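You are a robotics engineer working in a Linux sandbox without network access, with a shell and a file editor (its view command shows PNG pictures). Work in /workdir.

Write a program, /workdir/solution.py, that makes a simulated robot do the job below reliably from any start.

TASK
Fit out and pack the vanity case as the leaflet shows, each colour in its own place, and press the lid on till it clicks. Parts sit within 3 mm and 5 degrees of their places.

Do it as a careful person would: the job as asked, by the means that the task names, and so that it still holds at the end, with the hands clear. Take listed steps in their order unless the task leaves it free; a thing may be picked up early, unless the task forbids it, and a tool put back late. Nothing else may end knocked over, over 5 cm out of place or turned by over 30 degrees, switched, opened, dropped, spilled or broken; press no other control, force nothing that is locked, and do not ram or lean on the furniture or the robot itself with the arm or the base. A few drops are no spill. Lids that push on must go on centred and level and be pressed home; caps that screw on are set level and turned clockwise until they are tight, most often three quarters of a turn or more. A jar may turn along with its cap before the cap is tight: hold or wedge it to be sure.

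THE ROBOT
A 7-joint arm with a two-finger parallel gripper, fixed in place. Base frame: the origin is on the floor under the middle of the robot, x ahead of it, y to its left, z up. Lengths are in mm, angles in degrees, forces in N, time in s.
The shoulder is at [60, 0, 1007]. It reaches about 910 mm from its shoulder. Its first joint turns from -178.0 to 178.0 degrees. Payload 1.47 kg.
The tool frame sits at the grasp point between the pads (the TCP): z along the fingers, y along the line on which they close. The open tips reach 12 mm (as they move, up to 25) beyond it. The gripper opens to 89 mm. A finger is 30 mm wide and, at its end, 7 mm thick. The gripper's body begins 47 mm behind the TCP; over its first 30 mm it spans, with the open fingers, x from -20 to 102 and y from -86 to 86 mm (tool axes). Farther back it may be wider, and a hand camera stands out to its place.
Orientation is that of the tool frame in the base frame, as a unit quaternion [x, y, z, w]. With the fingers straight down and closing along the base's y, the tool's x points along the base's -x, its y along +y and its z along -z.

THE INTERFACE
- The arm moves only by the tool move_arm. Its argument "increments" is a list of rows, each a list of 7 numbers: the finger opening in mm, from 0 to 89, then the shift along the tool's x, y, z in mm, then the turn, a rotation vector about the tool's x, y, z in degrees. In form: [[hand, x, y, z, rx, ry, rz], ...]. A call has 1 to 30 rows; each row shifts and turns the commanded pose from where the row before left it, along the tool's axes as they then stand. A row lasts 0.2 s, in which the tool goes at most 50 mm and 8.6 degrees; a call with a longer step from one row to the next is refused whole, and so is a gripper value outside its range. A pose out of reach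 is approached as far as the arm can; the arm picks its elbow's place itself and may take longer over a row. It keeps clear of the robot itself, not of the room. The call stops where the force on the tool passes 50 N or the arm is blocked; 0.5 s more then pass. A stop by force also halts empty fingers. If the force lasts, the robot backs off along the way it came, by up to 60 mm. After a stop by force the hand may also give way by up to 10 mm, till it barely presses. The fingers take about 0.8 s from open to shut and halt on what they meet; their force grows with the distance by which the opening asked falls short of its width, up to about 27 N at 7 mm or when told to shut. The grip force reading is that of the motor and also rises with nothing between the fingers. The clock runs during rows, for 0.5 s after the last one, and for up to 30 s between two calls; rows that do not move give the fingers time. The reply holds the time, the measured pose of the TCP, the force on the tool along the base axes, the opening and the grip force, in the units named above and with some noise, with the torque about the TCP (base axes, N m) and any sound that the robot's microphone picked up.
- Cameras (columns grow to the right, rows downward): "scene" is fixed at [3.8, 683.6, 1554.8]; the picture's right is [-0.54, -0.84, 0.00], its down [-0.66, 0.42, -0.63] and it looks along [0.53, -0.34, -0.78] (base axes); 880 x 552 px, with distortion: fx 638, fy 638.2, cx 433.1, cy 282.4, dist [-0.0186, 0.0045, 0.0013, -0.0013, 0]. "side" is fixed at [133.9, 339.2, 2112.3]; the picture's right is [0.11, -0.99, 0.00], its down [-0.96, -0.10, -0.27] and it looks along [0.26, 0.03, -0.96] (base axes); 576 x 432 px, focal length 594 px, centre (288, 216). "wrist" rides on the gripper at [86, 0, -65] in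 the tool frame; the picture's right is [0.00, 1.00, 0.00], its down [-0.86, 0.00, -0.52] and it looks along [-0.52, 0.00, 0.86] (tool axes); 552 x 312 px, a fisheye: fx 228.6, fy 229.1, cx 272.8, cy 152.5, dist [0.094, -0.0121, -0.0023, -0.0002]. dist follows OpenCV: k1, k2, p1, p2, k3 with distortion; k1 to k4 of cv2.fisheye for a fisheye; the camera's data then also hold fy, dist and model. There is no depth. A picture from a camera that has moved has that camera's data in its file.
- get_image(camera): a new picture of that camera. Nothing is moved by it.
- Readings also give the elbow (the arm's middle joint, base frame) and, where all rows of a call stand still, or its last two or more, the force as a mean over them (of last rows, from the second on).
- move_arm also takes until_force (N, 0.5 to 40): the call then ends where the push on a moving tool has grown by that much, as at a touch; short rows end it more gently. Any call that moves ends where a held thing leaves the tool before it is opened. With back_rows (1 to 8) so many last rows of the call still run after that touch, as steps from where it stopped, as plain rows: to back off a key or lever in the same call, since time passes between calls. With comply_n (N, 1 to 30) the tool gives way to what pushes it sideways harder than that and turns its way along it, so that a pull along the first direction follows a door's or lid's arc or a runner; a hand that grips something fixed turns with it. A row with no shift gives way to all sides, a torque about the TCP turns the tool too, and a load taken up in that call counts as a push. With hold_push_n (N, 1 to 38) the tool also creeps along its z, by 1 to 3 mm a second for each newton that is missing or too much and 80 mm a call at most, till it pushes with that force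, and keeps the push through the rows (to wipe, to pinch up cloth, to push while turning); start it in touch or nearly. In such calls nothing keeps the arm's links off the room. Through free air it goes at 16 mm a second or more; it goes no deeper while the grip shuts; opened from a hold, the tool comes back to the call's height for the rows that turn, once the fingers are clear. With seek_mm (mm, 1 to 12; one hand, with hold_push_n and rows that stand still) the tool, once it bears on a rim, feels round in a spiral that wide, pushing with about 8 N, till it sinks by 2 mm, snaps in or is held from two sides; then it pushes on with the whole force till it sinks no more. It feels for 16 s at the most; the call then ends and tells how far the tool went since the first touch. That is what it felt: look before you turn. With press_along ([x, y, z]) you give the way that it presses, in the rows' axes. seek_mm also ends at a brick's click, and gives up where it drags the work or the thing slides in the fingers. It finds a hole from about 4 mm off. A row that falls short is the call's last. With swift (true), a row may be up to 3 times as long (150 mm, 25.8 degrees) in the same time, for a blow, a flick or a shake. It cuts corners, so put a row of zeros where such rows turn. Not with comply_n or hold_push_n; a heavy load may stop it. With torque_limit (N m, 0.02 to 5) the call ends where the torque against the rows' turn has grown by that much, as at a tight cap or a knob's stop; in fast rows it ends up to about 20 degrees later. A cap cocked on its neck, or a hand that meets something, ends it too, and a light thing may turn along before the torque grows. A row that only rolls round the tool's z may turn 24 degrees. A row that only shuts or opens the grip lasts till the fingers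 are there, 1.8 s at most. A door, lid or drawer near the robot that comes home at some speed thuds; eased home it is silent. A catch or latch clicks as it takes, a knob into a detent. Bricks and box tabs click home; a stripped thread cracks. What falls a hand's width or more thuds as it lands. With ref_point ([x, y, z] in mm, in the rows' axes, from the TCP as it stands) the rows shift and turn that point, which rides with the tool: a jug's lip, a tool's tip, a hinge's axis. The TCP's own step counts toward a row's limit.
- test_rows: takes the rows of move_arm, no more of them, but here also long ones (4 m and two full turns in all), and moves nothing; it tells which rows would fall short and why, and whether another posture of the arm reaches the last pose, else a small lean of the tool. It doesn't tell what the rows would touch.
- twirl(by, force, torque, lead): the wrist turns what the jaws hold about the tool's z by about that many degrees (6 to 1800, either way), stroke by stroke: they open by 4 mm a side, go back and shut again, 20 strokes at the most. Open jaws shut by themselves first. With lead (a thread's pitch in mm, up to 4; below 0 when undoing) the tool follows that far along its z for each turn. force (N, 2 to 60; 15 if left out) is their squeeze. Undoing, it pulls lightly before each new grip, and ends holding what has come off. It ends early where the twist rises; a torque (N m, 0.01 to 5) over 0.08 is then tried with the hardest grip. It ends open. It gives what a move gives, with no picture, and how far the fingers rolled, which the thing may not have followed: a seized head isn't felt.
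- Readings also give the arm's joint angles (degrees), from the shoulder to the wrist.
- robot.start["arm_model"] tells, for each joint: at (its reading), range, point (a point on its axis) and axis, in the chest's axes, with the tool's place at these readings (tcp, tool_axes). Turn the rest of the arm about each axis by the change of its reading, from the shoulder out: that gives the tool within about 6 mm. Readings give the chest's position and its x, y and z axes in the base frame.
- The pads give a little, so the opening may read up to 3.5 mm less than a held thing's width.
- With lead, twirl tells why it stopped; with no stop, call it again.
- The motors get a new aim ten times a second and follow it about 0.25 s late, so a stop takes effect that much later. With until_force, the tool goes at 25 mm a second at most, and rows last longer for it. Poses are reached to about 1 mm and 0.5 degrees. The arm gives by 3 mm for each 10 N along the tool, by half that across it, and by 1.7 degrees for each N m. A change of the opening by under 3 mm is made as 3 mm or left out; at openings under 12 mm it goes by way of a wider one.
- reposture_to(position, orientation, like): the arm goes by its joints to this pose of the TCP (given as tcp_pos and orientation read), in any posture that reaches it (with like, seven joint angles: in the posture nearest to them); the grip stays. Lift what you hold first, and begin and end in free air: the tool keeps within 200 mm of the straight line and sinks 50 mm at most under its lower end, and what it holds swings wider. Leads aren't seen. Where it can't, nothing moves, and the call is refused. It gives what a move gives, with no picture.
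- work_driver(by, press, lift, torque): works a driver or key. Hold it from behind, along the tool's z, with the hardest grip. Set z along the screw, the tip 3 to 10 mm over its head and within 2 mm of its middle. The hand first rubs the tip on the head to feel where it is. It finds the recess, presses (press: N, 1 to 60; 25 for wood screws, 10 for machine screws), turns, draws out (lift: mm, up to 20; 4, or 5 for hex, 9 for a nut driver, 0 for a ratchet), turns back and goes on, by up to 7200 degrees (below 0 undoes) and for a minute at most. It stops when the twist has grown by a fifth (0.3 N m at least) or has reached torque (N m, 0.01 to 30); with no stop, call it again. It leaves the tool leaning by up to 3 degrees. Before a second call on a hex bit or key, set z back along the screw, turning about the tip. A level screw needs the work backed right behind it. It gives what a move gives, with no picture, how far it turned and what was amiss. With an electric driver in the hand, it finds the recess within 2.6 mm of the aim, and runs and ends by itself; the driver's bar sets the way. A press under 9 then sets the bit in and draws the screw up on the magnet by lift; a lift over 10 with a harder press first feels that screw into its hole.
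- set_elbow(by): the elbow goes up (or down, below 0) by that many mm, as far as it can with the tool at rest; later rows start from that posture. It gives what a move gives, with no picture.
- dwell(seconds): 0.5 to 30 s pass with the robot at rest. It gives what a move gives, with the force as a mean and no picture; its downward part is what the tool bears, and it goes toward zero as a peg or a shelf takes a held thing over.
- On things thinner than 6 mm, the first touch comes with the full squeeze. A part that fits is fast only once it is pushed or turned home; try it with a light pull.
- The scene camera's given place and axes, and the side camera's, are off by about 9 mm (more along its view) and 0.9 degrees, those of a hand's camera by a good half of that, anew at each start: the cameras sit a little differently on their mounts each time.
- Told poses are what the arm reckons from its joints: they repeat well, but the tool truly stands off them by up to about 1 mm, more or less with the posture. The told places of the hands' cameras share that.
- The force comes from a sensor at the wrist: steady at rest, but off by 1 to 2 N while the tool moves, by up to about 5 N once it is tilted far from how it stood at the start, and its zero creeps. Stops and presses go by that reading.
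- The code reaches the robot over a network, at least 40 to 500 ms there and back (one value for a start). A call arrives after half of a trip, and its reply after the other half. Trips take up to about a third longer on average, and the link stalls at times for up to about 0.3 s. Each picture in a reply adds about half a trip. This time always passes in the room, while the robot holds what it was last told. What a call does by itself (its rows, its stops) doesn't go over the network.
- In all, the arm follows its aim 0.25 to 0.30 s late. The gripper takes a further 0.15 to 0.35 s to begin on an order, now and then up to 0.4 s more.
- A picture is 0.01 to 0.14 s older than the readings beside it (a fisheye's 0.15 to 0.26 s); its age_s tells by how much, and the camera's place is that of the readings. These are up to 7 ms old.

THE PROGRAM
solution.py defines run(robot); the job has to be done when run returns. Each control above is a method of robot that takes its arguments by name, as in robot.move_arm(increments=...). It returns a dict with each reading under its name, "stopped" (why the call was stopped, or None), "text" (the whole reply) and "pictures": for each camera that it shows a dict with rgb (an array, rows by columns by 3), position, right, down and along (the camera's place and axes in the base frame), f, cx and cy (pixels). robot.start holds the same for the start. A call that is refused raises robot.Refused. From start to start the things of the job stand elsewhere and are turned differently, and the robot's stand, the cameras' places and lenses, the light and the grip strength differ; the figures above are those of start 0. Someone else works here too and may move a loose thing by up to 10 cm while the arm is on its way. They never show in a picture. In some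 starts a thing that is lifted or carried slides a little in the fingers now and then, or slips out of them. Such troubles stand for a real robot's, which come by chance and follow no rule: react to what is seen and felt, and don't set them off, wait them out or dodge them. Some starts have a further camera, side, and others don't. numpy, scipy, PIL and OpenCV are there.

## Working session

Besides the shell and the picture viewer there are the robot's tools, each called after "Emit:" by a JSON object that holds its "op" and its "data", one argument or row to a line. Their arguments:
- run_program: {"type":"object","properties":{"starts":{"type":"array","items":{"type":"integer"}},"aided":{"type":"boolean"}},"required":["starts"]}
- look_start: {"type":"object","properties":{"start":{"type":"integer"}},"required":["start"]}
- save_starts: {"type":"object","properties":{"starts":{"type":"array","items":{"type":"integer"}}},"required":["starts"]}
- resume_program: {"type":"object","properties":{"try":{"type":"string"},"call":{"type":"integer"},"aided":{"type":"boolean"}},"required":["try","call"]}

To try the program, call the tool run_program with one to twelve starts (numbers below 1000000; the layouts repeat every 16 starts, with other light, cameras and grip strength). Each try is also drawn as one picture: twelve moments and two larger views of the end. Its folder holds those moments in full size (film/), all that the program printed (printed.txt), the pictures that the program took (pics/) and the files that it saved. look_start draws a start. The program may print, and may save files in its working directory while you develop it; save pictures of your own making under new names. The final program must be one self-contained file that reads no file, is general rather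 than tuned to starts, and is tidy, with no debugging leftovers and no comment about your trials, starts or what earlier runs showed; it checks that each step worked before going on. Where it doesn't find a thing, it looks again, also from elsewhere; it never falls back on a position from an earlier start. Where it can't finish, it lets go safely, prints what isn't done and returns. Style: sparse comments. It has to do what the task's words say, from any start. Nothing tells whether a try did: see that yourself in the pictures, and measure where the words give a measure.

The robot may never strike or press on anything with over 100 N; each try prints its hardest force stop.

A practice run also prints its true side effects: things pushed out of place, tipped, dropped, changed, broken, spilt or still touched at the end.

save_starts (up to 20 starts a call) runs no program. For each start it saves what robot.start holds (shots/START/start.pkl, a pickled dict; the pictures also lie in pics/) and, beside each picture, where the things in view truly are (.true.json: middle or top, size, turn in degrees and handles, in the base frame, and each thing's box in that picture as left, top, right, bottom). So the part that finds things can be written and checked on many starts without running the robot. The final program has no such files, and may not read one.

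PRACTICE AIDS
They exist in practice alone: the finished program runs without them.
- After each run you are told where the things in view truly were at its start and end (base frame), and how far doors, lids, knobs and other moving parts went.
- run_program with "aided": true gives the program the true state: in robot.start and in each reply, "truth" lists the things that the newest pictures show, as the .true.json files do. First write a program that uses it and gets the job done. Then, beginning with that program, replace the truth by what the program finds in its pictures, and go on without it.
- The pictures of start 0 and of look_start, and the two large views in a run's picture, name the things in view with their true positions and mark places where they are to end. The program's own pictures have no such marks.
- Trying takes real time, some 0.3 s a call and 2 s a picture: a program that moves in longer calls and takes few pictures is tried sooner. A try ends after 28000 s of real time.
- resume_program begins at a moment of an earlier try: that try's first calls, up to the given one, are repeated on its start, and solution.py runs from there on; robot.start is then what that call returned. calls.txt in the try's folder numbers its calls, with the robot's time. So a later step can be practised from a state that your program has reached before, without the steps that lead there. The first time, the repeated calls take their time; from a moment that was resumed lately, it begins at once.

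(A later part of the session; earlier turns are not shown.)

Emit:
{"op": "run_program", "data": {
  "starts": [273,274,275,277,279,280,283,285,286,288]
}}

```text
start 273: the program ran to its end; ended at 936 s after 471 calls; force stops 0; side effects: none; picture: runs/044_start273/film.png
truly, at the start (base frame, mm): long divider middle [513.0, 301.0, 778.0], turned -45.0 degrees; short divider middle [430.0, 328.0, 778.0], turned -45.0 degrees; short divider middle [540.0, 218.0, 778.0], turned -45.0 degrees; red mini polish bottle middle [313.0, 480.0, 785.0], turned 38.0 degrees; purple mini polish bottle middle [406.0, 423.0, 785.0], turned 133.0 degrees; teal mini polish bottle middle [266.0, 554.0, 785.0], turned 176.0 degrees; green travel pot middle [330.0, 393.0, 782.0], turned -45.0 degrees; blue travel pot middle [214.0, 481.0, 782.0], turned -15.0 degrees; yellow travel pot middle [280.0, 443.0, 782.0], turned -45.0 degrees; lift-out tray middle [438.0, 582.0, 775.0], turned -45.0 degrees; black square lipstick middle [428.0, 257.0, 768.0], turned 149.0 degrees; orange square lipstick middle [657.0, 206.0, 768.0], turned -43.0 degrees; silver square lipstick middle [602.0, 83.0, 768.0], turned 35.0 degrees; bronzer compact middle [780.0, 28.0, 759.0], turned 52.0 degrees; vanity case lid middle [794.0, 225.0, 793.0], turned -45.0 degrees
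truly, at the end (base frame, mm): long divider middle [600.0, 386.0, 783.0], turned -45.0 degrees; short divider middle [575.0, 411.0, 783.0], turned 45.0 degrees; short divider middle [625.0, 361.0, 783.0], turned 45.0 degrees; red mini polish bottle middle [574.0, 461.0, 790.0], turned 23.0 degrees; purple mini polish bottle middle [625.0, 411.0, 790.0], turned 100.0 degrees; teal mini polish bottle middle [673.0, 361.0, 790.0], turned 170.0 degrees; green travel pot middle [526.0, 410.0, 787.0], turned -34.0 degrees; blue travel pot middle [575.0, 362.0, 787.0], turned -35.0 degrees; yellow travel pot middle [625.0, 312.0, 787.0], turned 60.0 degrees; lift-out tray middle [600.0, 386.0, 837.0], turned -45.0 degrees; black square lipstick middle [596.0, 454.0, 834.0], turned -45.0 degrees; orange square lipstick middle [564.0, 423.0, 834.0], turned -45.0 degrees; silver square lipstick middle [531.0, 392.0, 834.0], turned -45.0 degrees; bronzer compact middle [641.0, 347.0, 832.0], turned 43.0 degrees; vanity case lid middle [599.0, 386.0, 863.0], turned -45.0 degrees; vanity case middle [599.0, 386.0, 793.0], turned -45.0 degrees
long divider: in place
left short divider: in place
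right short divider: in place
red bottle: in place
purple bottle: the fingers did not close on it as planned
purple bottle: in place
teal bottle: in place
green pot: in place
blue pot: in place
yellow pot: in place
tray: in place
silver lipstick: in place
orange lipstick: in place
black lipstick: in place
compact: in place
lid: in place
The case is packed and its lid has clicked home.

start 274: the program ran to its end; ended at 944 s after 483 calls; force stops 0; side effects: none; picture: runs/044_start274/film.png
truly, at the start (base frame, mm): long divider middle [584.0, 160.0, 778.0], turned -45.0 degrees; short divider middle [501.0, 187.0, 778.0], turned -45.0 degrees; short divider middle [611.0, 76.0, 778.0], turned -45.0 degrees; red mini polish bottle middle [397.0, 215.0, 785.0], turned 128.0 degrees; purple mini polish bottle middle [304.0, 261.0, 767.0], turned -49.0 degrees; teal mini polish bottle middle [436.0, 178.0, 785.0], turned 147.0 degrees; green travel pot middle [489.0, 141.0, 782.0], turned 114.0 degrees; blue travel pot middle [363.0, 408.0, 782.0], turned 165.0 degrees; yellow travel pot middle [459.0, 323.0, 782.0], turned 65.0 degrees; lift-out tray middle [509.0, 440.0, 775.0], turned -45.0 degrees; black square lipstick middle [692.0, -84.0, 768.0], turned -100.0 degrees; orange square lipstick middle [734.0, 24.0, 768.0], turned 13.0 degrees; silver square lipstick middle [571.0, -26.0, 750.0], turned 130.0 degrees; bronzer compact middle [793.0, -131.0, 766.0], turned 87.0 degrees; vanity case lid middle [865.0, 84.0, 793.0], turned -45.0 degrees
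truly, at the end (base frame, mm): long divider middle [669.0, 246.0, 783.0], turned -45.0 degrees; short divider middle [644.0, 271.0, 783.0], turned 45.0 degrees; short divider middle [694.0, 221.0, 783.0], turned 45.0 degrees; red mini polish bottle middle [644.0, 320.0, 790.0], turned 174.0 degrees; purple mini polish bottle middle [694.0, 270.0, 790.0], turned -32.0 degrees; teal mini polish bottle middle [743.0, 221.0, 790.0], turned 152.0 degrees; green travel pot middle [595.0, 271.0, 787.0], turned 160.0 degrees; blue travel pot middle [644.0, 221.0, 787.0], turned 177.0 degrees; yellow travel pot middle [693.0, 172.0, 787.0], turned 31.0 degrees; lift-out tray middle [669.0, 246.0, 837.0], turned -45.0 degrees; black square lipstick middle [664.0, 313.0, 834.0], turned -45.0 degrees; orange square lipstick middle [632.0, 282.0, 834.0], turned -45.0 degrees; silver square lipstick middle [600.0, 250.0, 834.0], turned -46.0 degrees; bronzer compact middle [708.0, 207.0, 832.0], turned 173.0 degrees; vanity case lid middle [669.0, 246.0, 863.0], turned -45.0 degrees; vanity case middle [669.0, 246.0, 793.0], turned -45.0 degrees
long divider: in place
left short divider: in place
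right short divider: in place
red bottle: in place
purple bottle: in place
teal bottle: in place
green pot: in place
blue pot: in place
yellow pot: in place
tray: in place
silver lipstick: in place
orange lipstick: in place
black lipstick: in place
compact: the fingers did not close on it as planned
compact: in place
lid: in place
The case is packed and its lid has clicked home.

start 275: the program ran to its end; ended at 1098 s after 579 calls; force stops 0; side effects: none; picture: runs/044_start275/film.png
truly, at the start (base frame, mm): long divider middle [513.0, 230.0, 778.0], turned -45.0 degrees; short divider middle [430.0, 257.0, 778.0], turned -45.0 degrees; short divider middle [540.0, 147.0, 778.0], turned -45.0 degrees; red mini polish bottle middle [380.0, 262.0, 785.0], turned 143.0 degrees; purple mini polish bottle middle [330.0, 347.0, 785.0], turned 34.0 degrees; teal mini polish bottle middle [284.0, 474.0, 785.0], turned -45.0 degrees; green travel pot middle [345.0, 451.0, 782.0], turned 62.0 degrees; blue travel pot middle [176.0, 473.0, 760.0], turned -132.0 degrees; yellow travel pot middle [284.0, 313.0, 782.0], turned -67.0 degrees; lift-out tray middle [438.0, 511.0, 775.0], turned -45.0 degrees; black square lipstick middle [684.0, -75.0, 768.0], turned 168.0 degrees; orange square lipstick middle [541.0, 59.0, 768.0], turned -127.0 degrees; silver square lipstick middle [409.0, 192.0, 768.0], turned -73.0 degrees; bronzer compact middle [773.0, -42.0, 761.0], turned -56.0 degrees; vanity case lid middle [794.0, 155.0, 793.0], turned -45.0 degrees; vanity case work board middle [556.0, 273.0, 755.0], turned -45.0 degrees
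truly, at the end (base frame, mm): long divider middle [599.0, 314.0, 783.0], turned -45.0 degrees; short divider middle [574.0, 339.0, 783.0], turned 45.0 degrees; short divider middle [623.0, 289.0, 783.0], turned 45.0 degrees; red mini polish bottle middle [574.0, 388.0, 790.0], turned 152.0 degrees; purple mini polish bottle middle [624.0, 339.0, 790.0], turned -44.0 degrees; teal mini polish bottle middle [673.0, 289.0, 790.0], turned 175.0 degrees; green travel pot middle [524.0, 340.0, 787.0], turned -75.0 degrees; blue travel pot middle [573.0, 290.0, 787.0], turned -62.0 degrees; yellow travel pot middle [622.0, 241.0, 787.0], turned -81.0 degrees; lift-out tray middle [599.0, 314.0, 837.0], turned -45.0 degrees; black square lipstick middle [595.0, 383.0, 834.0], turned -45.0 degrees; orange square lipstick middle [562.0, 350.0, 834.0], turned -45.0 degrees; silver square lipstick middle [530.0, 318.0, 834.0], turned -45.0 degrees; bronzer compact middle [640.0, 274.0, 832.0], turned 65.0 degrees; vanity case lid middle [599.0, 314.0, 863.0], turned -45.0 degrees; vanity case middle [599.0, 314.0, 793.0], turned -45.0 degrees
long divider: in place
left short divider: in place
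right short divider: in place
red bottle: in place
purple bottle: in place
teal bottle: in place
green pot: in place
blue pot: the arm stopped: stopped in row 11: the held thing left the tool; the commanded pose is now the measured one
blue pot: in place
yellow pot: in place
tray: in place
silver lipstick: in place
orange lipstick: in place
black lipstick: in place
compact: in place
compact: in place
lid: in place
The case is packed and its lid has clicked home.

start 277: the program ran to its end; ended at 1005 s after 527 calls; force stops 0; side effects: none; picture: runs/044_start277/film.png
truly, at the start (base frame, mm): long divider middle [443.0, 160.0, 778.0], turned -45.0 degrees; short divider middle [359.0, 187.0, 778.0], turned -45.0 degrees; short divider middle [470.0, 76.0, 778.0], turned -45.0 degrees; red mini polish bottle middle [293.0, 184.0, 785.0], turned 39.0 degrees; purple mini polish bottle middle [357.0, 97.0, 785.0], turned 31.0 degrees; teal mini polish bottle middle [298.0, 337.0, 785.0], turned 38.0 degrees; green travel pot middle [259.0, 252.0, 782.0], turned -45.0 degrees; blue travel pot middle [332.0, 266.0, 782.0], turned 127.0 degrees; yellow travel pot middle [209.0, 301.0, 782.0], turned -45.0 degrees; lift-out tray middle [367.0, 440.0, 775.0], turned -45.0 degrees; black square lipstick middle [481.0, -42.0, 766.0], turned 61.0 degrees; orange square lipstick middle [612.0, 25.0, 768.0], turned -43.0 degrees; silver square lipstick middle [554.0, -62.0, 768.0], turned 74.0 degrees; bronzer compact middle [594.0, -144.0, 766.0], turned -68.0 degrees; vanity case lid middle [762.0, 41.0, 793.0], turned -37.0 degrees; vanity case work board middle [485.0, 202.0, 755.0], turned -45.0 degrees
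truly, at the end (base frame, mm): long divider middle [527.0, 244.0, 783.0], turned -45.0 degrees; short divider middle [502.0, 268.0, 783.0], turned 45.0 degrees; short divider middle [552.0, 219.0, 783.0], turned 45.0 degrees; red mini polish bottle middle [502.0, 318.0, 790.0], turned 30.0 degrees; purple mini polish bottle middle [551.0, 268.0, 790.0], turned 29.0 degrees; teal mini polish bottle middle [601.0, 219.0, 790.0], turned -54.0 degrees; green travel pot middle [452.0, 269.0, 787.0], turned -19.0 degrees; blue travel pot middle [502.0, 220.0, 787.0], turned 118.0 degrees; yellow travel pot middle [552.0, 170.0, 787.0], turned 12.0 degrees; lift-out tray middle [527.0, 244.0, 837.0], turned -45.0 degrees; black square lipstick middle [521.0, 311.0, 834.0], turned -45.0 degrees; orange square lipstick middle [490.0, 279.0, 834.0], turned -45.0 degrees; silver square lipstick middle [459.0, 248.0, 834.0], turned -45.0 degrees; bronzer compact middle [565.0, 205.0, 832.0], turned 15.0 degrees; vanity case lid middle [527.0, 244.0, 863.0], turned -45.0 degrees; vanity case middle [527.0, 244.0, 793.0], turned -45.0 degrees
long divider: in place
left short divider: in place
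right short divider: in place
red bottle: it has moved
red bottle: in place
purple bottle: in place
teal bottle: in place
green pot: in place
blue pot: in place
yellow pot: in place
tray: the arm stopped: stopped in row 8: the held thing left the tool; the commanded pose is now the measured one
tray: in place
silver lipstick: in place
orange lipstick: in place
black lipstick: in place
compact: in place
lid: in place
The case is packed and its lid has clicked home.

start 279: the program ran to its end; ended at 1081 s after 558 calls; force stops 0; side effects: none; picture: runs/044_start279/film.png
truly, at the start (base frame, mm): long divider middle [549.0, 195.0, 778.0], turned -45.0 degrees; short divider middle [465.0, 222.0, 778.0], turned -45.0 degrees; short divider middle [576.0, 112.0, 778.0], turned -45.0 degrees; red mini polish bottle middle [431.0, 135.0, 767.0], turned 121.0 degrees; purple mini polish bottle middle [354.0, 368.0, 785.0], turned 134.0 degrees; teal mini polish bottle middle [313.0, 472.0, 785.0], turned -85.0 degrees; green travel pot middle [452.0, 293.0, 782.0], turned 134.0 degrees; blue travel pot middle [197.0, 415.0, 760.0], turned -133.0 degrees; yellow travel pot middle [366.0, 286.0, 782.0], turned -69.0 degrees; lift-out tray middle [473.0, 476.0, 775.0], turned -45.0 degrees; black square lipstick middle [624.0, -80.0, 750.0], turned 135.0 degrees; orange square lipstick middle [738.0, -147.0, 764.0], turned -40.0 degrees; silver square lipstick middle [727.0, 44.0, 768.0], turned 110.0 degrees; bronzer compact middle [781.0, -86.0, 766.0], turned -13.0 degrees; vanity case lid middle [829.0, 120.0, 793.0], turned -45.0 degrees
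truly, at the end (base frame, mm): long divider middle [634.0, 279.0, 783.0], turned -45.0 degrees; short divider middle [609.0, 303.0, 783.0], turned 45.0 degrees; short divider middle [659.0, 254.0, 783.0], turned 45.0 degrees; red mini polish bottle middle [609.0, 352.0, 790.0], turned 179.0 degrees; purple mini polish bottle middle [658.0, 303.0, 790.0], turned 152.0 degrees; teal mini polish bottle middle [707.0, 254.0, 790.0], turned -68.0 degrees; green travel pot middle [559.0, 304.0, 787.0], turned 73.0 degrees; blue travel pot middle [610.0, 254.0, 787.0], turned 117.0 degrees; yellow travel pot middle [659.0, 205.0, 787.0], turned 54.0 degrees; lift-out tray middle [634.0, 279.0, 837.0], turned -45.0 degrees; black square lipstick middle [630.0, 347.0, 834.0], turned -45.0 degrees; orange square lipstick middle [597.0, 315.0, 834.0], turned -45.0 degrees; silver square lipstick middle [566.0, 284.0, 834.0], turned -45.0 degrees; bronzer compact middle [674.0, 239.0, 832.0], turned -14.0 degrees; vanity case lid middle [634.0, 279.0, 863.0], turned -45.0 degrees; vanity case middle [634.0, 279.0, 793.0], turned -45.0 degrees
long divider: in place
left short divider: in place
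right short divider: it has slid in the fingers
right short divider: in place
red bottle: in place
purple bottle: in place
teal bottle: in place
green pot: in place
blue pot: in place
yellow pot: in place
tray: in place
silver lipstick: in place
orange lipstick: in place
black lipstick: in place
compact: in place
compact: in place
lid: in place
The case is packed and its lid has clicked home.

start 280: the program ran to its end; ended at 1120 s after 511 calls; force stops 0; side effects: none; picture: runs/044_start280/film.png
truly, at the start (base frame, mm): long divider middle [549.0, 266.0, 778.0], turned -45.0 degrees; short divider middle [465.0, 293.0, 778.0], turned -45.0 degrees; short divider middle [576.0, 182.0, 778.0], turned -45.0 degrees; red mini polish bottle middle [378.0, 495.0, 785.0], turned 165.0 degrees; purple mini polish bottle middle [586.0, 544.0, 785.0], turned -76.0 degrees; teal mini polish bottle middle [391.0, 309.0, 785.0], turned -150.0 degrees; green travel pot middle [365.0, 358.0, 782.0], turned -45.0 degrees; blue travel pot middle [189.0, 481.0, 759.0], turned -137.0 degrees; yellow travel pot middle [300.0, 515.0, 782.0], turned 106.0 degrees; lift-out tray middle [427.0, 595.0, 775.0], turned 136.0 degrees; black square lipstick middle [800.0, 69.0, 768.0], turned 127.0 degrees; orange square lipstick middle [748.0, -2.0, 768.0], turned -53.0 degrees; silver square lipstick middle [733.0, 199.0, 768.0], turned 7.0 degrees; bronzer compact middle [634.0, 32.0, 766.0], turned 96.0 degrees; vanity case lid middle [899.0, 176.0, 790.0], turned 42.0 degrees
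truly, at the end (base frame, mm): long divider middle [634.0, 351.0, 783.0], turned -45.0 degrees; short divider middle [609.0, 376.0, 783.0], turned 45.0 degrees; short divider middle [659.0, 326.0, 783.0], turned 45.0 degrees; red mini polish bottle middle [608.0, 426.0, 790.0], turned 158.0 degrees; purple mini polish bottle middle [659.0, 377.0, 790.0], turned -134.0 degrees; teal mini polish bottle middle [708.0, 326.0, 790.0], turned -129.0 degrees; green travel pot middle [561.0, 376.0, 787.0], turned -69.0 degrees; blue travel pot middle [610.0, 326.0, 787.0], turned 32.0 degrees; yellow travel pot middle [659.0, 277.0, 787.0], turned 71.0 degrees; lift-out tray middle [633.0, 351.0, 837.0], turned -45.0 degrees; black square lipstick middle [630.0, 420.0, 834.0], turned -45.0 degrees; orange square lipstick middle [597.0, 387.0, 834.0], turned -45.0 degrees; silver square lipstick middle [565.0, 357.0, 834.0], turned -45.0 degrees; bronzer compact middle [671.0, 311.0, 832.0], turned -166.0 degrees; vanity case lid middle [634.0, 351.0, 863.0], turned -45.0 degrees; vanity case middle [634.0, 351.0, 793.0], turned -45.0 degrees
long divider: in place
left short divider: in place
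right short divider: in place
red bottle: in place
purple bottle: in place
teal bottle: in place
green pot: in place
blue pot: in place
yellow pot: in place
tray: in place
silver lipstick: in place
orange lipstick: in place
black lipstick: in place
compact: in place
compact: in place
lid: in place
The case is packed and its lid has clicked home.

start 283: the program ran to its end; ended at 998 s after 525 calls; force stops 0; side effects: none; picture: runs/044_start283/film.png
truly, at the start (base frame, mm): long divider middle [513.0, 301.0, 778.0], turned -45.0 degrees; short divider middle [430.0, 328.0, 778.0], turned -45.0 degrees; short divider middle [540.0, 218.0, 778.0], turned -45.0 degrees; red mini polish bottle middle [415.0, 245.0, 785.0], turned -31.0 degrees; purple mini polish bottle middle [370.0, 487.0, 785.0], turned 120.0 degrees; teal mini polish bottle middle [228.0, 484.0, 785.0], turned 168.0 degrees; green travel pot middle [277.0, 529.0, 782.0], turned -14.0 degrees; blue travel pot middle [392.0, 305.0, 782.0], turned 169.0 degrees; yellow travel pot middle [316.0, 419.0, 782.0], turned -96.0 degrees; lift-out tray middle [438.0, 582.0, 775.0], turned -45.0 degrees; black square lipstick middle [690.0, -28.0, 768.0], turned -49.0 degrees; orange square lipstick middle [467.0, 216.0, 768.0], turned 51.0 degrees; silver square lipstick middle [518.0, 111.0, 750.0], turned 134.0 degrees; bronzer compact middle [656.0, 136.0, 766.0], turned -4.0 degrees; vanity case lid middle [852.0, 177.0, 793.0], turned 128.0 degrees
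truly, at the end (base frame, mm): long divider middle [598.0, 385.0, 783.0], turned -45.0 degrees; short divider middle [573.0, 410.0, 783.0], turned 45.0 degrees; short divider middle [623.0, 360.0, 783.0], turned 45.0 degrees; red mini polish bottle middle [574.0, 459.0, 790.0], turned -134.0 degrees; purple mini polish bottle middle [623.0, 410.0, 790.0], turned 129.0 degrees; teal mini polish bottle middle [673.0, 360.0, 790.0], turned 155.0 degrees; green travel pot middle [525.0, 410.0, 787.0], turned -70.0 degrees; blue travel pot middle [573.0, 360.0, 787.0], turned -161.0 degrees; yellow travel pot middle [624.0, 311.0, 787.0], turned 12.0 degrees; lift-out tray middle [598.0, 386.0, 837.0], turned -45.0 degrees; black square lipstick middle [594.0, 453.0, 834.0], turned -45.0 degrees; orange square lipstick middle [561.0, 421.0, 834.0], turned -45.0 degrees; silver square lipstick middle [530.0, 389.0, 834.0], turned -45.0 degrees; bronzer compact middle [636.0, 346.0, 832.0], turned 9.0 degrees; vanity case lid middle [598.0, 386.0, 863.0], turned 135.0 degrees; vanity case middle [598.0, 386.0, 793.0], turned -45.0 degrees
long divider: in place
left short divider: the arm stopped: stopped in row 5: the force on the tool changed by as much as was asked; the commanded pose now lies on the row's line, as far along as the tool got
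left short divider: the arm stopped: stopped in row 5: the force on the tool changed by as much as was asked; the commanded pose now lies on the row's line, as far along as the tool got
left short divider: the arm stopped: stopped in row 5: the force on the tool changed by as much as was asked; the commanded pose now lies on the row's line, as far along as the tool got
left short divider: in place
right short divider: in place
red bottle: in place
purple bottle: in place
teal bottle: in place
green pot: in place
blue pot: in place
yellow pot: in place
tray: in place
silver lipstick: in place
orange lipstick: in place
black lipstick: in place
compact: in place
compact: in place
lid: in place
The case is packed and its lid has clicked home.

start 285: the program ran to its end; ended at 1092 s after 516 calls; force stops 0; side effects: none; picture: runs/044_start285/film.png
truly, at the start (base frame, mm): long divider middle [407.0, 195.0, 778.0], turned -45.0 degrees; short divider middle [324.0, 222.0, 778.0], turned -45.0 degrees; short divider middle [434.0, 112.0, 778.0], turned -45.0 degrees; red mini polish bottle middle [201.0, 280.0, 785.0], turned 137.0 degrees; purple mini polish bottle middle [291.0, 355.0, 785.0], turned -11.0 degrees; teal mini polish bottle middle [190.0, 359.0, 785.0], turned -54.0 degrees; green travel pot middle [267.0, 191.0, 782.0], turned -128.0 degrees; blue travel pot middle [60.0, 431.0, 759.0], turned -125.0 degrees; yellow travel pot middle [246.0, 392.0, 782.0], turned 44.0 degrees; lift-out tray middle [332.0, 476.0, 775.0], turned -45.0 degrees; black square lipstick middle [424.0, 14.0, 766.0], turned 62.0 degrees; orange square lipstick middle [337.0, 136.0, 768.0], turned -139.0 degrees; silver square lipstick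 middle [581.0, 109.0, 768.0], turned 35.0 degrees; bronzer compact middle [615.0, -74.0, 766.0], turned 88.0 degrees; vanity case lid middle [743.0, 5.0, 792.0], turned 133.0 degrees; vanity case work board middle [450.0, 237.0, 755.0], turned -45.0 degrees
truly, at the end (base frame, mm): long divider middle [493.0, 281.0, 783.0], turned -45.0 degrees; short divider middle [469.0, 306.0, 783.0], turned 45.0 degrees; short divider middle [518.0, 256.0, 783.0], turned 45.0 degrees; red mini polish bottle middle [467.0, 355.0, 790.0], turned 79.0 degrees; purple mini polish bottle middle [517.0, 305.0, 790.0], turned -1.0 degrees; teal mini polish bottle middle [566.0, 257.0, 790.0], turned -52.0 degrees; green travel pot middle [419.0, 306.0, 787.0], turned -176.0 degrees; blue travel pot middle [469.0, 256.0, 787.0], turned -99.0 degrees; yellow travel pot middle [518.0, 206.0, 787.0], turned -5.0 degrees; lift-out tray middle [493.0, 281.0, 837.0], turned -45.0 degrees; black square lipstick middle [488.0, 350.0, 834.0], turned -45.0 degrees; orange square lipstick middle [457.0, 317.0, 834.0], turned -45.0 degrees; silver square lipstick middle [425.0, 286.0, 834.0], turned -45.0 degrees; bronzer compact middle [532.0, 241.0, 832.0], turned -122.0 degrees; vanity case lid middle [493.0, 281.0, 863.0], turned 135.0 degrees; vanity case middle [493.0, 281.0, 793.0], turned -45.0 degrees
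long divider: in place
left short divider: in place
right short divider: in place
red bottle: in place
purple bottle: in place
teal bottle: in place
green pot: in place
blue pot: in place
yellow pot: the fingers did not close on it as planned
yellow pot: in place
tray: in place
silver lipstick: in place
orange lipstick: in place
black lipstick: in place
compact: in place
orange lipstick: in place
lid: in place
The case is packed and its lid has clicked home.

start 286: the program ran to its end; ended at 872 s after 438 calls; force stops 0; side effects: none; picture: runs/044_start286/film.png
truly, at the start (base frame, mm): long divider middle [407.0, 266.0, 778.0], turned -45.0 degrees; short divider middle [324.0, 293.0, 778.0], turned -45.0 degrees; short divider middle [434.0, 182.0, 778.0], turned -45.0 degrees; red mini polish bottle middle [345.0, 502.0, 785.0], turned 3.0 degrees; purple mini polish bottle middle [419.0, 527.0, 785.0], turned 108.0 degrees; teal mini polish bottle middle [178.0, 510.0, 785.0], turned -45.0 degrees; green travel pot middle [339.0, 405.0, 782.0], turned 123.0 degrees; blue travel pot middle [158.0, 376.0, 782.0], turned -156.0 degrees; yellow travel pot middle [252.0, 283.0, 782.0], turned 145.0 degrees; lift-out tray middle [272.0, 620.0, 775.0], turned 40.0 degrees; black square lipstick middle [454.0, 69.0, 768.0], turned -105.0 degrees; orange square lipstick middle [576.0, 193.0, 768.0], turned 88.0 degrees; silver square lipstick middle [669.0, 280.0, 768.0], turned -93.0 degrees; bronzer compact middle [657.0, 25.0, 766.0], turned -133.0 degrees; vanity case lid middle [777.0, 142.0, 789.0], turned 47.0 degrees; vanity case middle [492.0, 351.0, 793.0], turned -45.0 degrees
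truly, at the end (base frame, mm): long divider middle [493.0, 350.0, 783.0], turned -45.0 degrees; short divider middle [468.0, 375.0, 783.0], turned -135.0 degrees; short divider middle [517.0, 325.0, 783.0], turned 45.0 degrees; red mini polish bottle middle [468.0, 423.0, 790.0], turned 11.0 degrees; purple mini polish bottle middle [518.0, 374.0, 790.0], turned 122.0 degrees; teal mini polish bottle middle [567.0, 325.0, 790.0], turned -81.0 degrees; green travel pot middle [419.0, 374.0, 787.0], turned -7.0 degrees; blue travel pot middle [468.0, 324.0, 787.0], turned -76.0 degrees; yellow travel pot middle [517.0, 274.0, 787.0], turned 50.0 degrees; lift-out tray middle [493.0, 349.0, 837.0], turned -45.0 degrees; black square lipstick middle [487.0, 418.0, 834.0], turned -45.0 degrees; orange square lipstick middle [456.0, 384.0, 834.0], turned -45.0 degrees; silver square lipstick middle [424.0, 355.0, 834.0], turned -45.0 degrees; bronzer compact middle [532.0, 308.0, 832.0], turned -165.0 degrees; vanity case lid middle [493.0, 350.0, 863.0], turned -45.0 degrees; vanity case middle [493.0, 350.0, 793.0], turned -45.0 degrees
long divider: in place
left short divider: in place
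right short divider: in place
red bottle: in place
purple bottle: in place
teal bottle: in place
green pot: in place
blue pot: in place
yellow pot: in place
tray: in place
silver lipstick: in place
orange lipstick: in place
black lipstick: in place
compact: in place
lid: in place
The case is packed and its lid has clicked home.

start 288: the program ran to its end; ended at 1005 s after 442 calls; force stops 0; side effects: none; picture: runs/044_start288/film.png
truly, at the start (base frame, mm): long divider middle [549.0, 336.0, 778.0], turned -45.0 degrees; short divider middle [465.0, 363.0, 778.0], turned -45.0 degrees; short divider middle [576.0, 253.0, 778.0], turned -45.0 degrees; red mini polish bottle middle [344.0, 457.0, 785.0], turned -35.0 degrees; purple mini polish bottle middle [301.0, 584.0, 785.0], turned 46.0 degrees; teal mini polish bottle middle [366.0, 559.0, 785.0], turned 15.0 degrees; green travel pot middle [465.0, 283.0, 782.0], turned -152.0 degrees; blue travel pot middle [235.0, 503.0, 782.0], turned 58.0 degrees; yellow travel pot middle [402.0, 337.0, 782.0], turned 87.0 degrees; lift-out tray middle [473.0, 617.0, 775.0], turned -45.0 degrees; black square lipstick middle [648.0, 131.0, 768.0], turned -47.0 degrees; orange square lipstick middle [688.0, 210.0, 768.0], turned 3.0 degrees; silver square lipstick middle [582.0, 109.0, 750.0], turned -61.0 degrees; bronzer compact middle [742.0, 56.0, 766.0], turned 39.0 degrees; vanity case lid middle [829.0, 261.0, 793.0], turned -45.0 degrees
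truly, at the end (base frame, mm): long divider middle [634.0, 422.0, 783.0], turned -45.0 degrees; short divider middle [609.0, 448.0, 783.0], turned 45.0 degrees; short divider middle [658.0, 398.0, 783.0], turned 45.0 degrees; red mini polish bottle middle [609.0, 497.0, 790.0], turned 53.0 degrees; purple mini polish bottle middle [659.0, 449.0, 790.0], turned 99.0 degrees; teal mini polish bottle middle [708.0, 398.0, 790.0], turned 56.0 degrees; green travel pot middle [560.0, 448.0, 787.0], turned 115.0 degrees; blue travel pot middle [608.0, 398.0, 787.0], turned 10.0 degrees; yellow travel pot middle [658.0, 348.0, 787.0], turned 63.0 degrees; lift-out tray middle [633.0, 422.0, 837.0], turned -45.0 degrees; black square lipstick middle [629.0, 491.0, 834.0], turned -44.0 degrees; orange square lipstick middle [597.0, 459.0, 834.0], turned -45.0 degrees; silver square lipstick middle [566.0, 428.0, 834.0], turned -45.0 degrees; bronzer compact middle [673.0, 383.0, 832.0], turned 116.0 degrees; vanity case lid middle [634.0, 422.0, 863.0], turned -45.0 degrees; vanity case middle [634.0, 422.0, 793.0], turned -45.0 degrees
long divider: in place
left short divider: in place
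right short divider: in place
red bottle: in place
purple bottle: in place
teal bottle: in place
green pot: in place
blue pot: in place
yellow pot: in place
tray: in place
silver lipstick: in place
orange lipstick: in place
black lipstick: in place
compact: in place
lid: in place
The case is packed and its lid has clicked home.
```

```bash
cd /workdir && cmp solution.py final_044.py && echo same && python3 -m py_compile solution.py && wc -l solution.py && cat dev/meas.py && python3 dev/meas.py <<'EOF'
273 574 461 625 411 673 361 526 410 575 362 625 312 600 386 596 454 564 423 531 392 641 347 599 386
274 644 320 694 270 743 221 595 271 644 221 693 172 669 246 664 313 632 282 600 250 708 207 669 246
275 574 388 624 339 673 289 524 340 573 290 622 241 599 314 595 383 562 350 530 318 640 274 599 314
277 502 318 551 268 601 219 452 269 502 220 552 170 527 244 521 311 490 279 459 248 565 205 527 244
279 609 352 658 303 707 254 559 304 610 254 659 205 634 279 630 347 597 315 566 284 674 239 634 279
280 608 426 659 377 708 326 561 376 610 326 659 277 633 351 630 420 597 387 565 357 671 311 634 351
283 574 459 623 410 673 360 525 410 573 360 624 311 598 386 594 453 561 421 530 389 636 346 598 386
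285 467 355 517 305 566 257 419 306 469 256 518 206 493 281 488 350 457 317 425 286 532 241 493 281
286 468 423 518 374 567 325 419 374 468 324 517 274 493 349 487 418 456 384 424 355 532 308 493 350
288 609 497 659 449 708 398 560 448 608 398 658 348 633 422 629 491 597 459 566 428 673 383 634 422
EOF
```

```text
same
2149 solution.py
"""rows: start, then x y of red purple teal green blue yellow tray black orange silver compact case"""
import sys, numpy as np
U,V=np.array([1,-1])/2**.5,np.array([1,1])/2**.5
N='red purple teal green blue yellow tray black orange silver compact'.split()
P=[(-70,35),(0,35),(70,35),(-70,-35),(0,-35),(70,-35),(0,0),(-51.5,44.7),(-51.5,0),(-51.5,-44.7),(56,0)]
E=np.array([u*U+v*V for u,v in P])
for l in sys.stdin:
    s,*a=l.split(); a=np.array(a,float).reshape(-1,2)
    c=np.linalg.norm(a[:-1]-a[-1]-E,axis=1); t=np.linalg.norm(a[7:11]-a[6]-E[7:],axis=1)
    print(s,f'worst vs case {c.max():.1f} ({N[c.argmax()]}); bottles/pots {c[:6].max():.1f}; on tray vs tray {t.max():.1f} ({N[7+t.argmax()]})')
273 worst vs case 2.5 (compact); bottles/pots 1.5; on tray vs tray 1.5 (silver)
274 worst vs case 1.3 (silver); bottles/pots 0.8; on tray vs tray 1.3 (silver)
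275 worst vs case 2.1 (yellow); bottles/pots 2.1; on tray vs tray 1.5 (compact)
277 worst vs case 1.7 (compact); bottles/pots 1.1; on tray vs tray 1.7 (compact)
279 worst vs case 1.3 (red); bottles/pots 1.3; on tray vs tray 0.8 (black)
280 worst vs case 2.6 (compact); bottles/pots 1.5; on tray vs tray 2.1 (black)
283 worst vs case 1.8 (silver); bottles/pots 1.5; on tray vs tray 1.8 (silver)
285 worst vs case 1.5 (teal); bottles/pots 1.5; on tray vs tray 1.0 (black)
286 worst vs case 2.5 (orange); bottles/pots 1.9; on tray vs tray 1.5 (black)
288 worst vs case 2.3 (purple); bottles/pots 2.3; on tray vs tray 1.6 (silver)
```

```bash
cd /workdir && ls && grep -n "open(\|np.load\|np.save\|imwrite\|pickle\|truth\|\.save(" solution.py | head; grep -n "#" solution.py | head -60
```

```text
__pycache__
build.sh
crop.py
dev
final_034.py
final_038.py
final_043.py
final_044.py
leaf.py
mont.py
pics
runs
shots
solution.py
src
src_030
src_034
src_038
src_043
start0
t1.py
test.sh
v
394:        values = tones[::3, ::3][self.open()[::3, ::3] > 0]
398:        self.maps = {"open": self.open()}
435:    def open(self):
483:        return bool(sample(self.open(), self.project(point[None]), nearest=True)[0])
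496:        keep = sample(view.open(), uv, nearest=True) > 0
542:        response *= sample(self.view.open(), line[:, 2:-2], nearest=True)
653:                weight = np.maximum((unit(eye - P) * N).sum(2), 0) * area * sample(view.open(), uv, nearest=True)
658:            weight = (np.maximum(((eye - P) * a).sum(2), ((eye - P) * b).sum(2)) > 0) * sample(view.open(), uv, nearest=True)
698:        mask = cv2.morphologyEx(np.uint8(view.likeness("pink") > 0.3) & view.open(), cv2.MORPH_OPEN, np.ones((7, 7)))
726:            mask = np.uint8(view.likeness(paint) > 0.4) & view.open()
24:# ---------------------------------------------------------------- geometry
229:# ---------------------------------------------------------------- the things
230:# Each has its origin in the middle of its underside. The case's x runs along it, its y to the back.
235:# Log brightness, red against green, and yellow against blue, all against the grey board.
358:# ---------------------------------------------------------------- seeing
856:# ---------------------------------------------------------------- the arm
1033:# ---------------------------------------------------------------- choosing grips
1209:            T = shifted(T, 4.5 * Z)  # The fingers may come to rest on the tray a moment before the thing does.
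1406:# ---------------------------------------------------------------- keeping track of things
1550:                fits[0].merit += 0.45  # Stood on its rim, it shows only glare for its faces.
1658:        if thing is not self.tray:  # Its edges would be taken for the case's.
1678:# ---------------------------------------------------------------- the job
1928:        if fit.count < FEWEST_EDGES:  # Something hides it from the camera.
1987:            arm.bear(2, *self.idle)  # Let go under load, the arm would spring and jolt the case.
```

```bash
cd /workdir && ls runs | tail -15; d=$(ls -d runs/*044* | head -1); echo $d; ls $d | head -30; find runs -path '*044*' -type f | grep -v '/pics/\|/film/' | head -50; ls dev
```

```text
043_start254
043_start255
043_start256
043_start268
043_start272
044_start273
044_start274
044_start275
044_start277
044_start279
044_start280
044_start283
044_start285
044_start286
044_start288
runs/044_start273
calls.txt
film
film.png
pics
printed.txt
solution.py
runs/044_start279/calls.txt
runs/044_start279/solution.py
runs/044_start279/printed.txt
runs/044_start279/film.png
runs/044_start285/calls.txt
runs/044_start285/solution.py
runs/044_start285/printed.txt
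runs/044_start285/film.png
runs/044_start273/calls.txt
runs/044_start273/solution.py
runs/044_start273/printed.txt
runs/044_start273/film.png
runs/044_start286/calls.txt
runs/044_start286/solution.py
runs/044_start286/printed.txt
runs/044_start286/film.png
runs/044_start280/calls.txt
runs/044_start280/solution.py
runs/044_start280/printed.txt
runs/044_start280/film.png
runs/044_start275/calls.txt
runs/044_start275/solution.py
runs/044_start275/printed.txt
runs/044_start275/film.png
runs/044_start283/calls.txt
runs/044_start283/solution.py
runs/044_start283/printed.txt
runs/044_start283/film.png
runs/044_start277/calls.txt
runs/044_start277/solution.py
runs/044_start277/printed.txt
runs/044_start277/film.png
runs/044_start274/calls.txt
runs/044_start274/solution.py
runs/044_start274/printed.txt
runs/044_start274/film.png
runs/044_start288/calls.txt
runs/044_start288/solution.py
runs/044_start288/printed.txt
runs/044_start288/film.png
after.py
aim.py
ba1.py
base.py
cam.py
collect.py
drift.py
e2.py
ed.py
endcheck.py
ends.py
hook_drop.py
hook_lid.py
hook_scoop.py
hook_unload.py
hull.py
layouts.pkl
lib.py
lidstate.py
meas.py
mkresume.py
p1.py
p2.py
r1.py
r2.py
r3.py
r4.py
r5.py
r6.py
r7.py
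r8.py
r9.py
score.py
show.py
sol.py
t1.py
t10.py
t11.py
t12.py
t13.py
t14.py
t15.py
t2.py
t20.py
t21.py
t22.py
t23.py
t24.py
t25.py
t26.py
t27.py
t28.py
t29.py
t3.py
t30.py
t31.py
t32.py
t33.py
t34.py
t35.py
t36.py
t37.py
t38.py
t39.py
t4.py
t40.py
t41.py
t42.py
t5.py
t6.py
t7.py
t8.py
t9.py
tail.py
tr.py
tune.py
x004.npy
```

```bash
cd /workdir && for s in 273 274 275 277 279 280 283 285 286 288; do echo "== $s"; cmp runs/044_start$s/solution.py solution.py; cat runs/044_start$s/printed.txt | cut -c1-200 | tail -25; done; ls runs/044_start273/film
```

```text
== 273
long divider: in place
left short divider: in place
right short divider: in place
red bottle: in place
purple bottle: the fingers did not close on it as planned
purple bottle: in place
teal bottle: in place
green pot: in place
blue pot: in place
yellow pot: in place
tray: in place
silver lipstick: in place
orange lipstick: in place
black lipstick: in place
compact: in place
lid: in place
The case is packed and its lid has clicked home.
== 274
long divider: in place
left short divider: in place
right short divider: in place
red bottle: in place
purple bottle: in place
teal bottle: in place
green pot: in place
blue pot: in place
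yellow pot: in place
tray: in place
silver lipstick: in place
orange lipstick: in place
black lipstick: in place
compact: the fingers did not close on it as planned
compact: in place
lid: in place
The case is packed and its lid has clicked home.
== 275
long divider: in place
left short divider: in place
right short divider: in place
red bottle: in place
purple bottle: in place
teal bottle: in place
green pot: in place
blue pot: the arm stopped: stopped in row 11: the held thing left the tool; the commanded pose is now the measured one
blue pot: in place
yellow pot: in place
tray: in place
silver lipstick: in place
orange lipstick: in place
black lipstick: in place
compact: in place
compact: in place
lid: in place
The case is packed and its lid has clicked home.
== 277
long divider: in place
left short divider: in place
right short divider: in place
red bottle: it has moved
red bottle: in place
purple bottle: in place
teal bottle: in place
green pot: in place
blue pot: in place
yellow pot: in place
tray: the arm stopped: stopped in row 8: the held thing left the tool; the commanded pose is now the measured one
tray: in place
silver lipstick: in place
orange lipstick: in place
black lipstick: in place
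compact: in place
lid: in place
The case is packed and its lid has clicked home.
== 279
long divider: in place
left short divider: in place
right short divider: it has slid in the fingers
right short divider: in place
red bottle: in place
purple bottle: in place
teal bottle: in place
green pot: in place
blue pot: in place
yellow pot: in place
tray: in place
silver lipstick: in place
orange lipstick: in place
black lipstick: in place
compact: in place
compact: in place
lid: in place
The case is packed and its lid has clicked home.
== 280
long divider: in place
left short divider: in place
right short divider: in place
red bottle: in place
purple bottle: in place
teal bottle: in place
green pot: in place
blue pot: in place
yellow pot: in place
tray: in place
silver lipstick: in place
orange lipstick: in place
black lipstick: in place
compact: in place
compact: in place
lid: in place
The case is packed and its lid has clicked home.
== 283
long divider: in place
left short divider: the arm stopped: stopped in row 5: the force on the tool changed by as much as was asked; the commanded pose now lies on the row's line, as far along as the tool got
left short divider: the arm stopped: stopped in row 5: the force on the tool changed by as much as was asked; the commanded pose now lies on the row's line, as far along as the tool got
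left short divider: the arm stopped: stopped in row 5: the force on the tool changed by as much as was asked; the commanded pose now lies on the row's line, as far along as the tool got
left short divider: in place
right short divider: in place
red bottle: in place
purple bottle: in place
teal bottle: in place
green pot: in place
blue pot: in place
yellow pot: in place
tray: in place
silver lipstick: in place
orange lipstick: in place
black lipstick: in place
compact: in place
compact: in place
lid: in place
The case is packed and its lid has clicked home.
== 285
long divider: in place
left short divider: in place
right short divider: in place
red bottle: in place
purple bottle: in place
teal bottle: in place
green pot: in place
blue pot: in place
yellow pot: the fingers did not close on it as planned
yellow pot: in place
tray: in place
silver lipstick: in place
orange lipstick: in place
black lipstick: in place
compact: in place
orange lipstick: in place
lid: in place
The case is packed and its lid has clicked home.
== 286
long divider: in place
left short divider: in place
right short divider: in place
red bottle: in place
purple bottle: in place
teal bottle: in place
green pot: in place
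blue pot: in place
yellow pot: in place
tray: in place
silver lipstick: in place
orange lipstick: in place
black lipstick: in place
compact: in place
lid: in place
The case is packed and its lid has clicked home.
== 288
long divider: in place
left short divider: in place
right short divider: in place
red bottle: in place
purple bottle: in place
teal bottle: in place
green pot: in place
blue pot: in place
yellow pot: in place
tray: in place
silver lipstick: in place
orange lipstick: in place
black lipstick: in place
compact: in place
lid: in place
The case is packed and its lid has clicked home.
00_0s.png
01_44s.png
02_85s.png
03_129s.png
04_166s.png
05_238s.png
06_297s.png
07_413s.png
08_513s.png
09_709s.png
10_832s.png
11_936s.png
```

View /workdir/runs/044_start283/film.png

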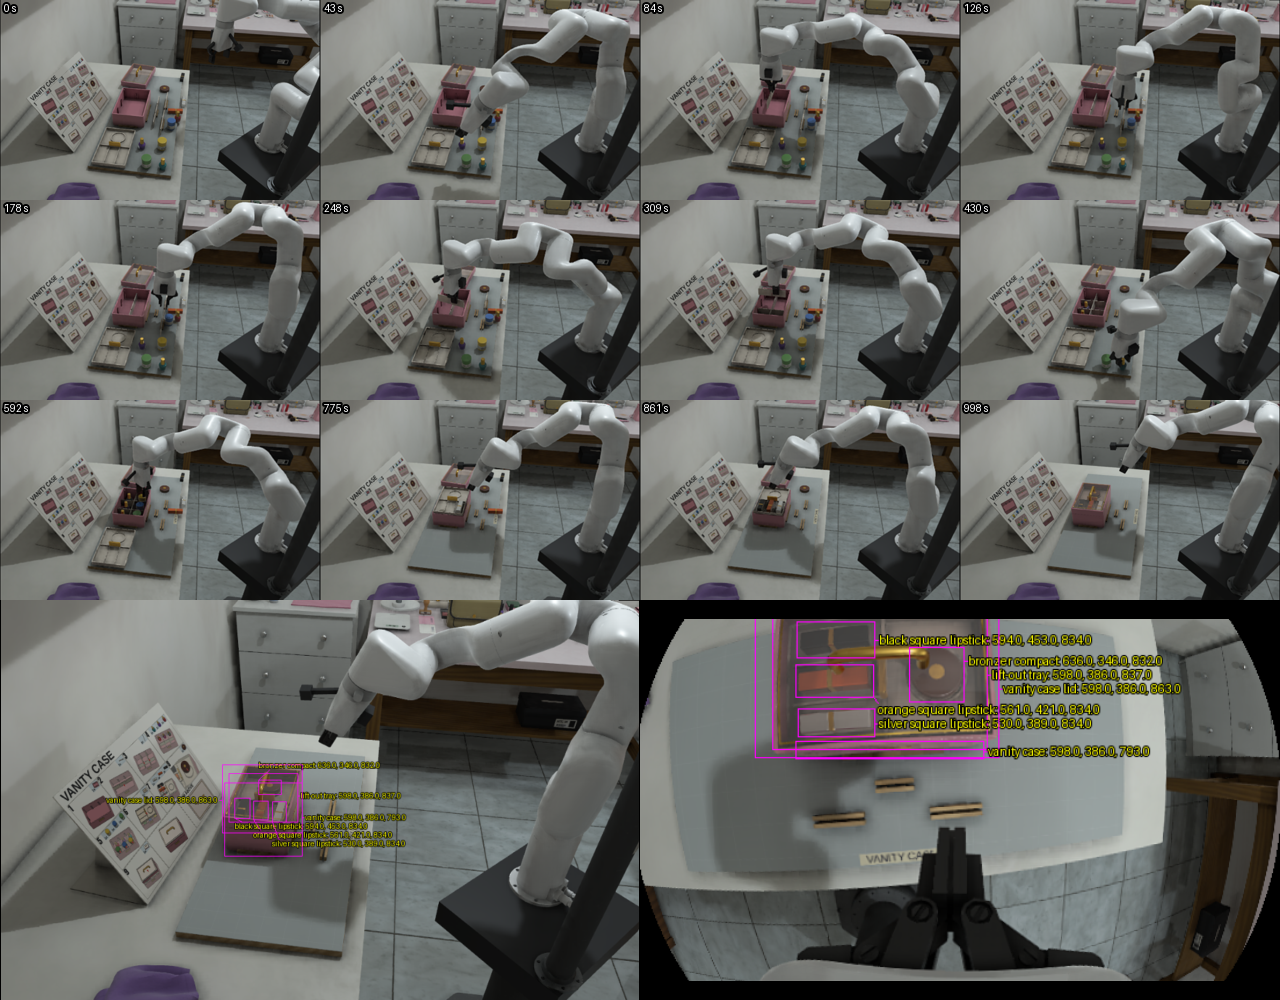

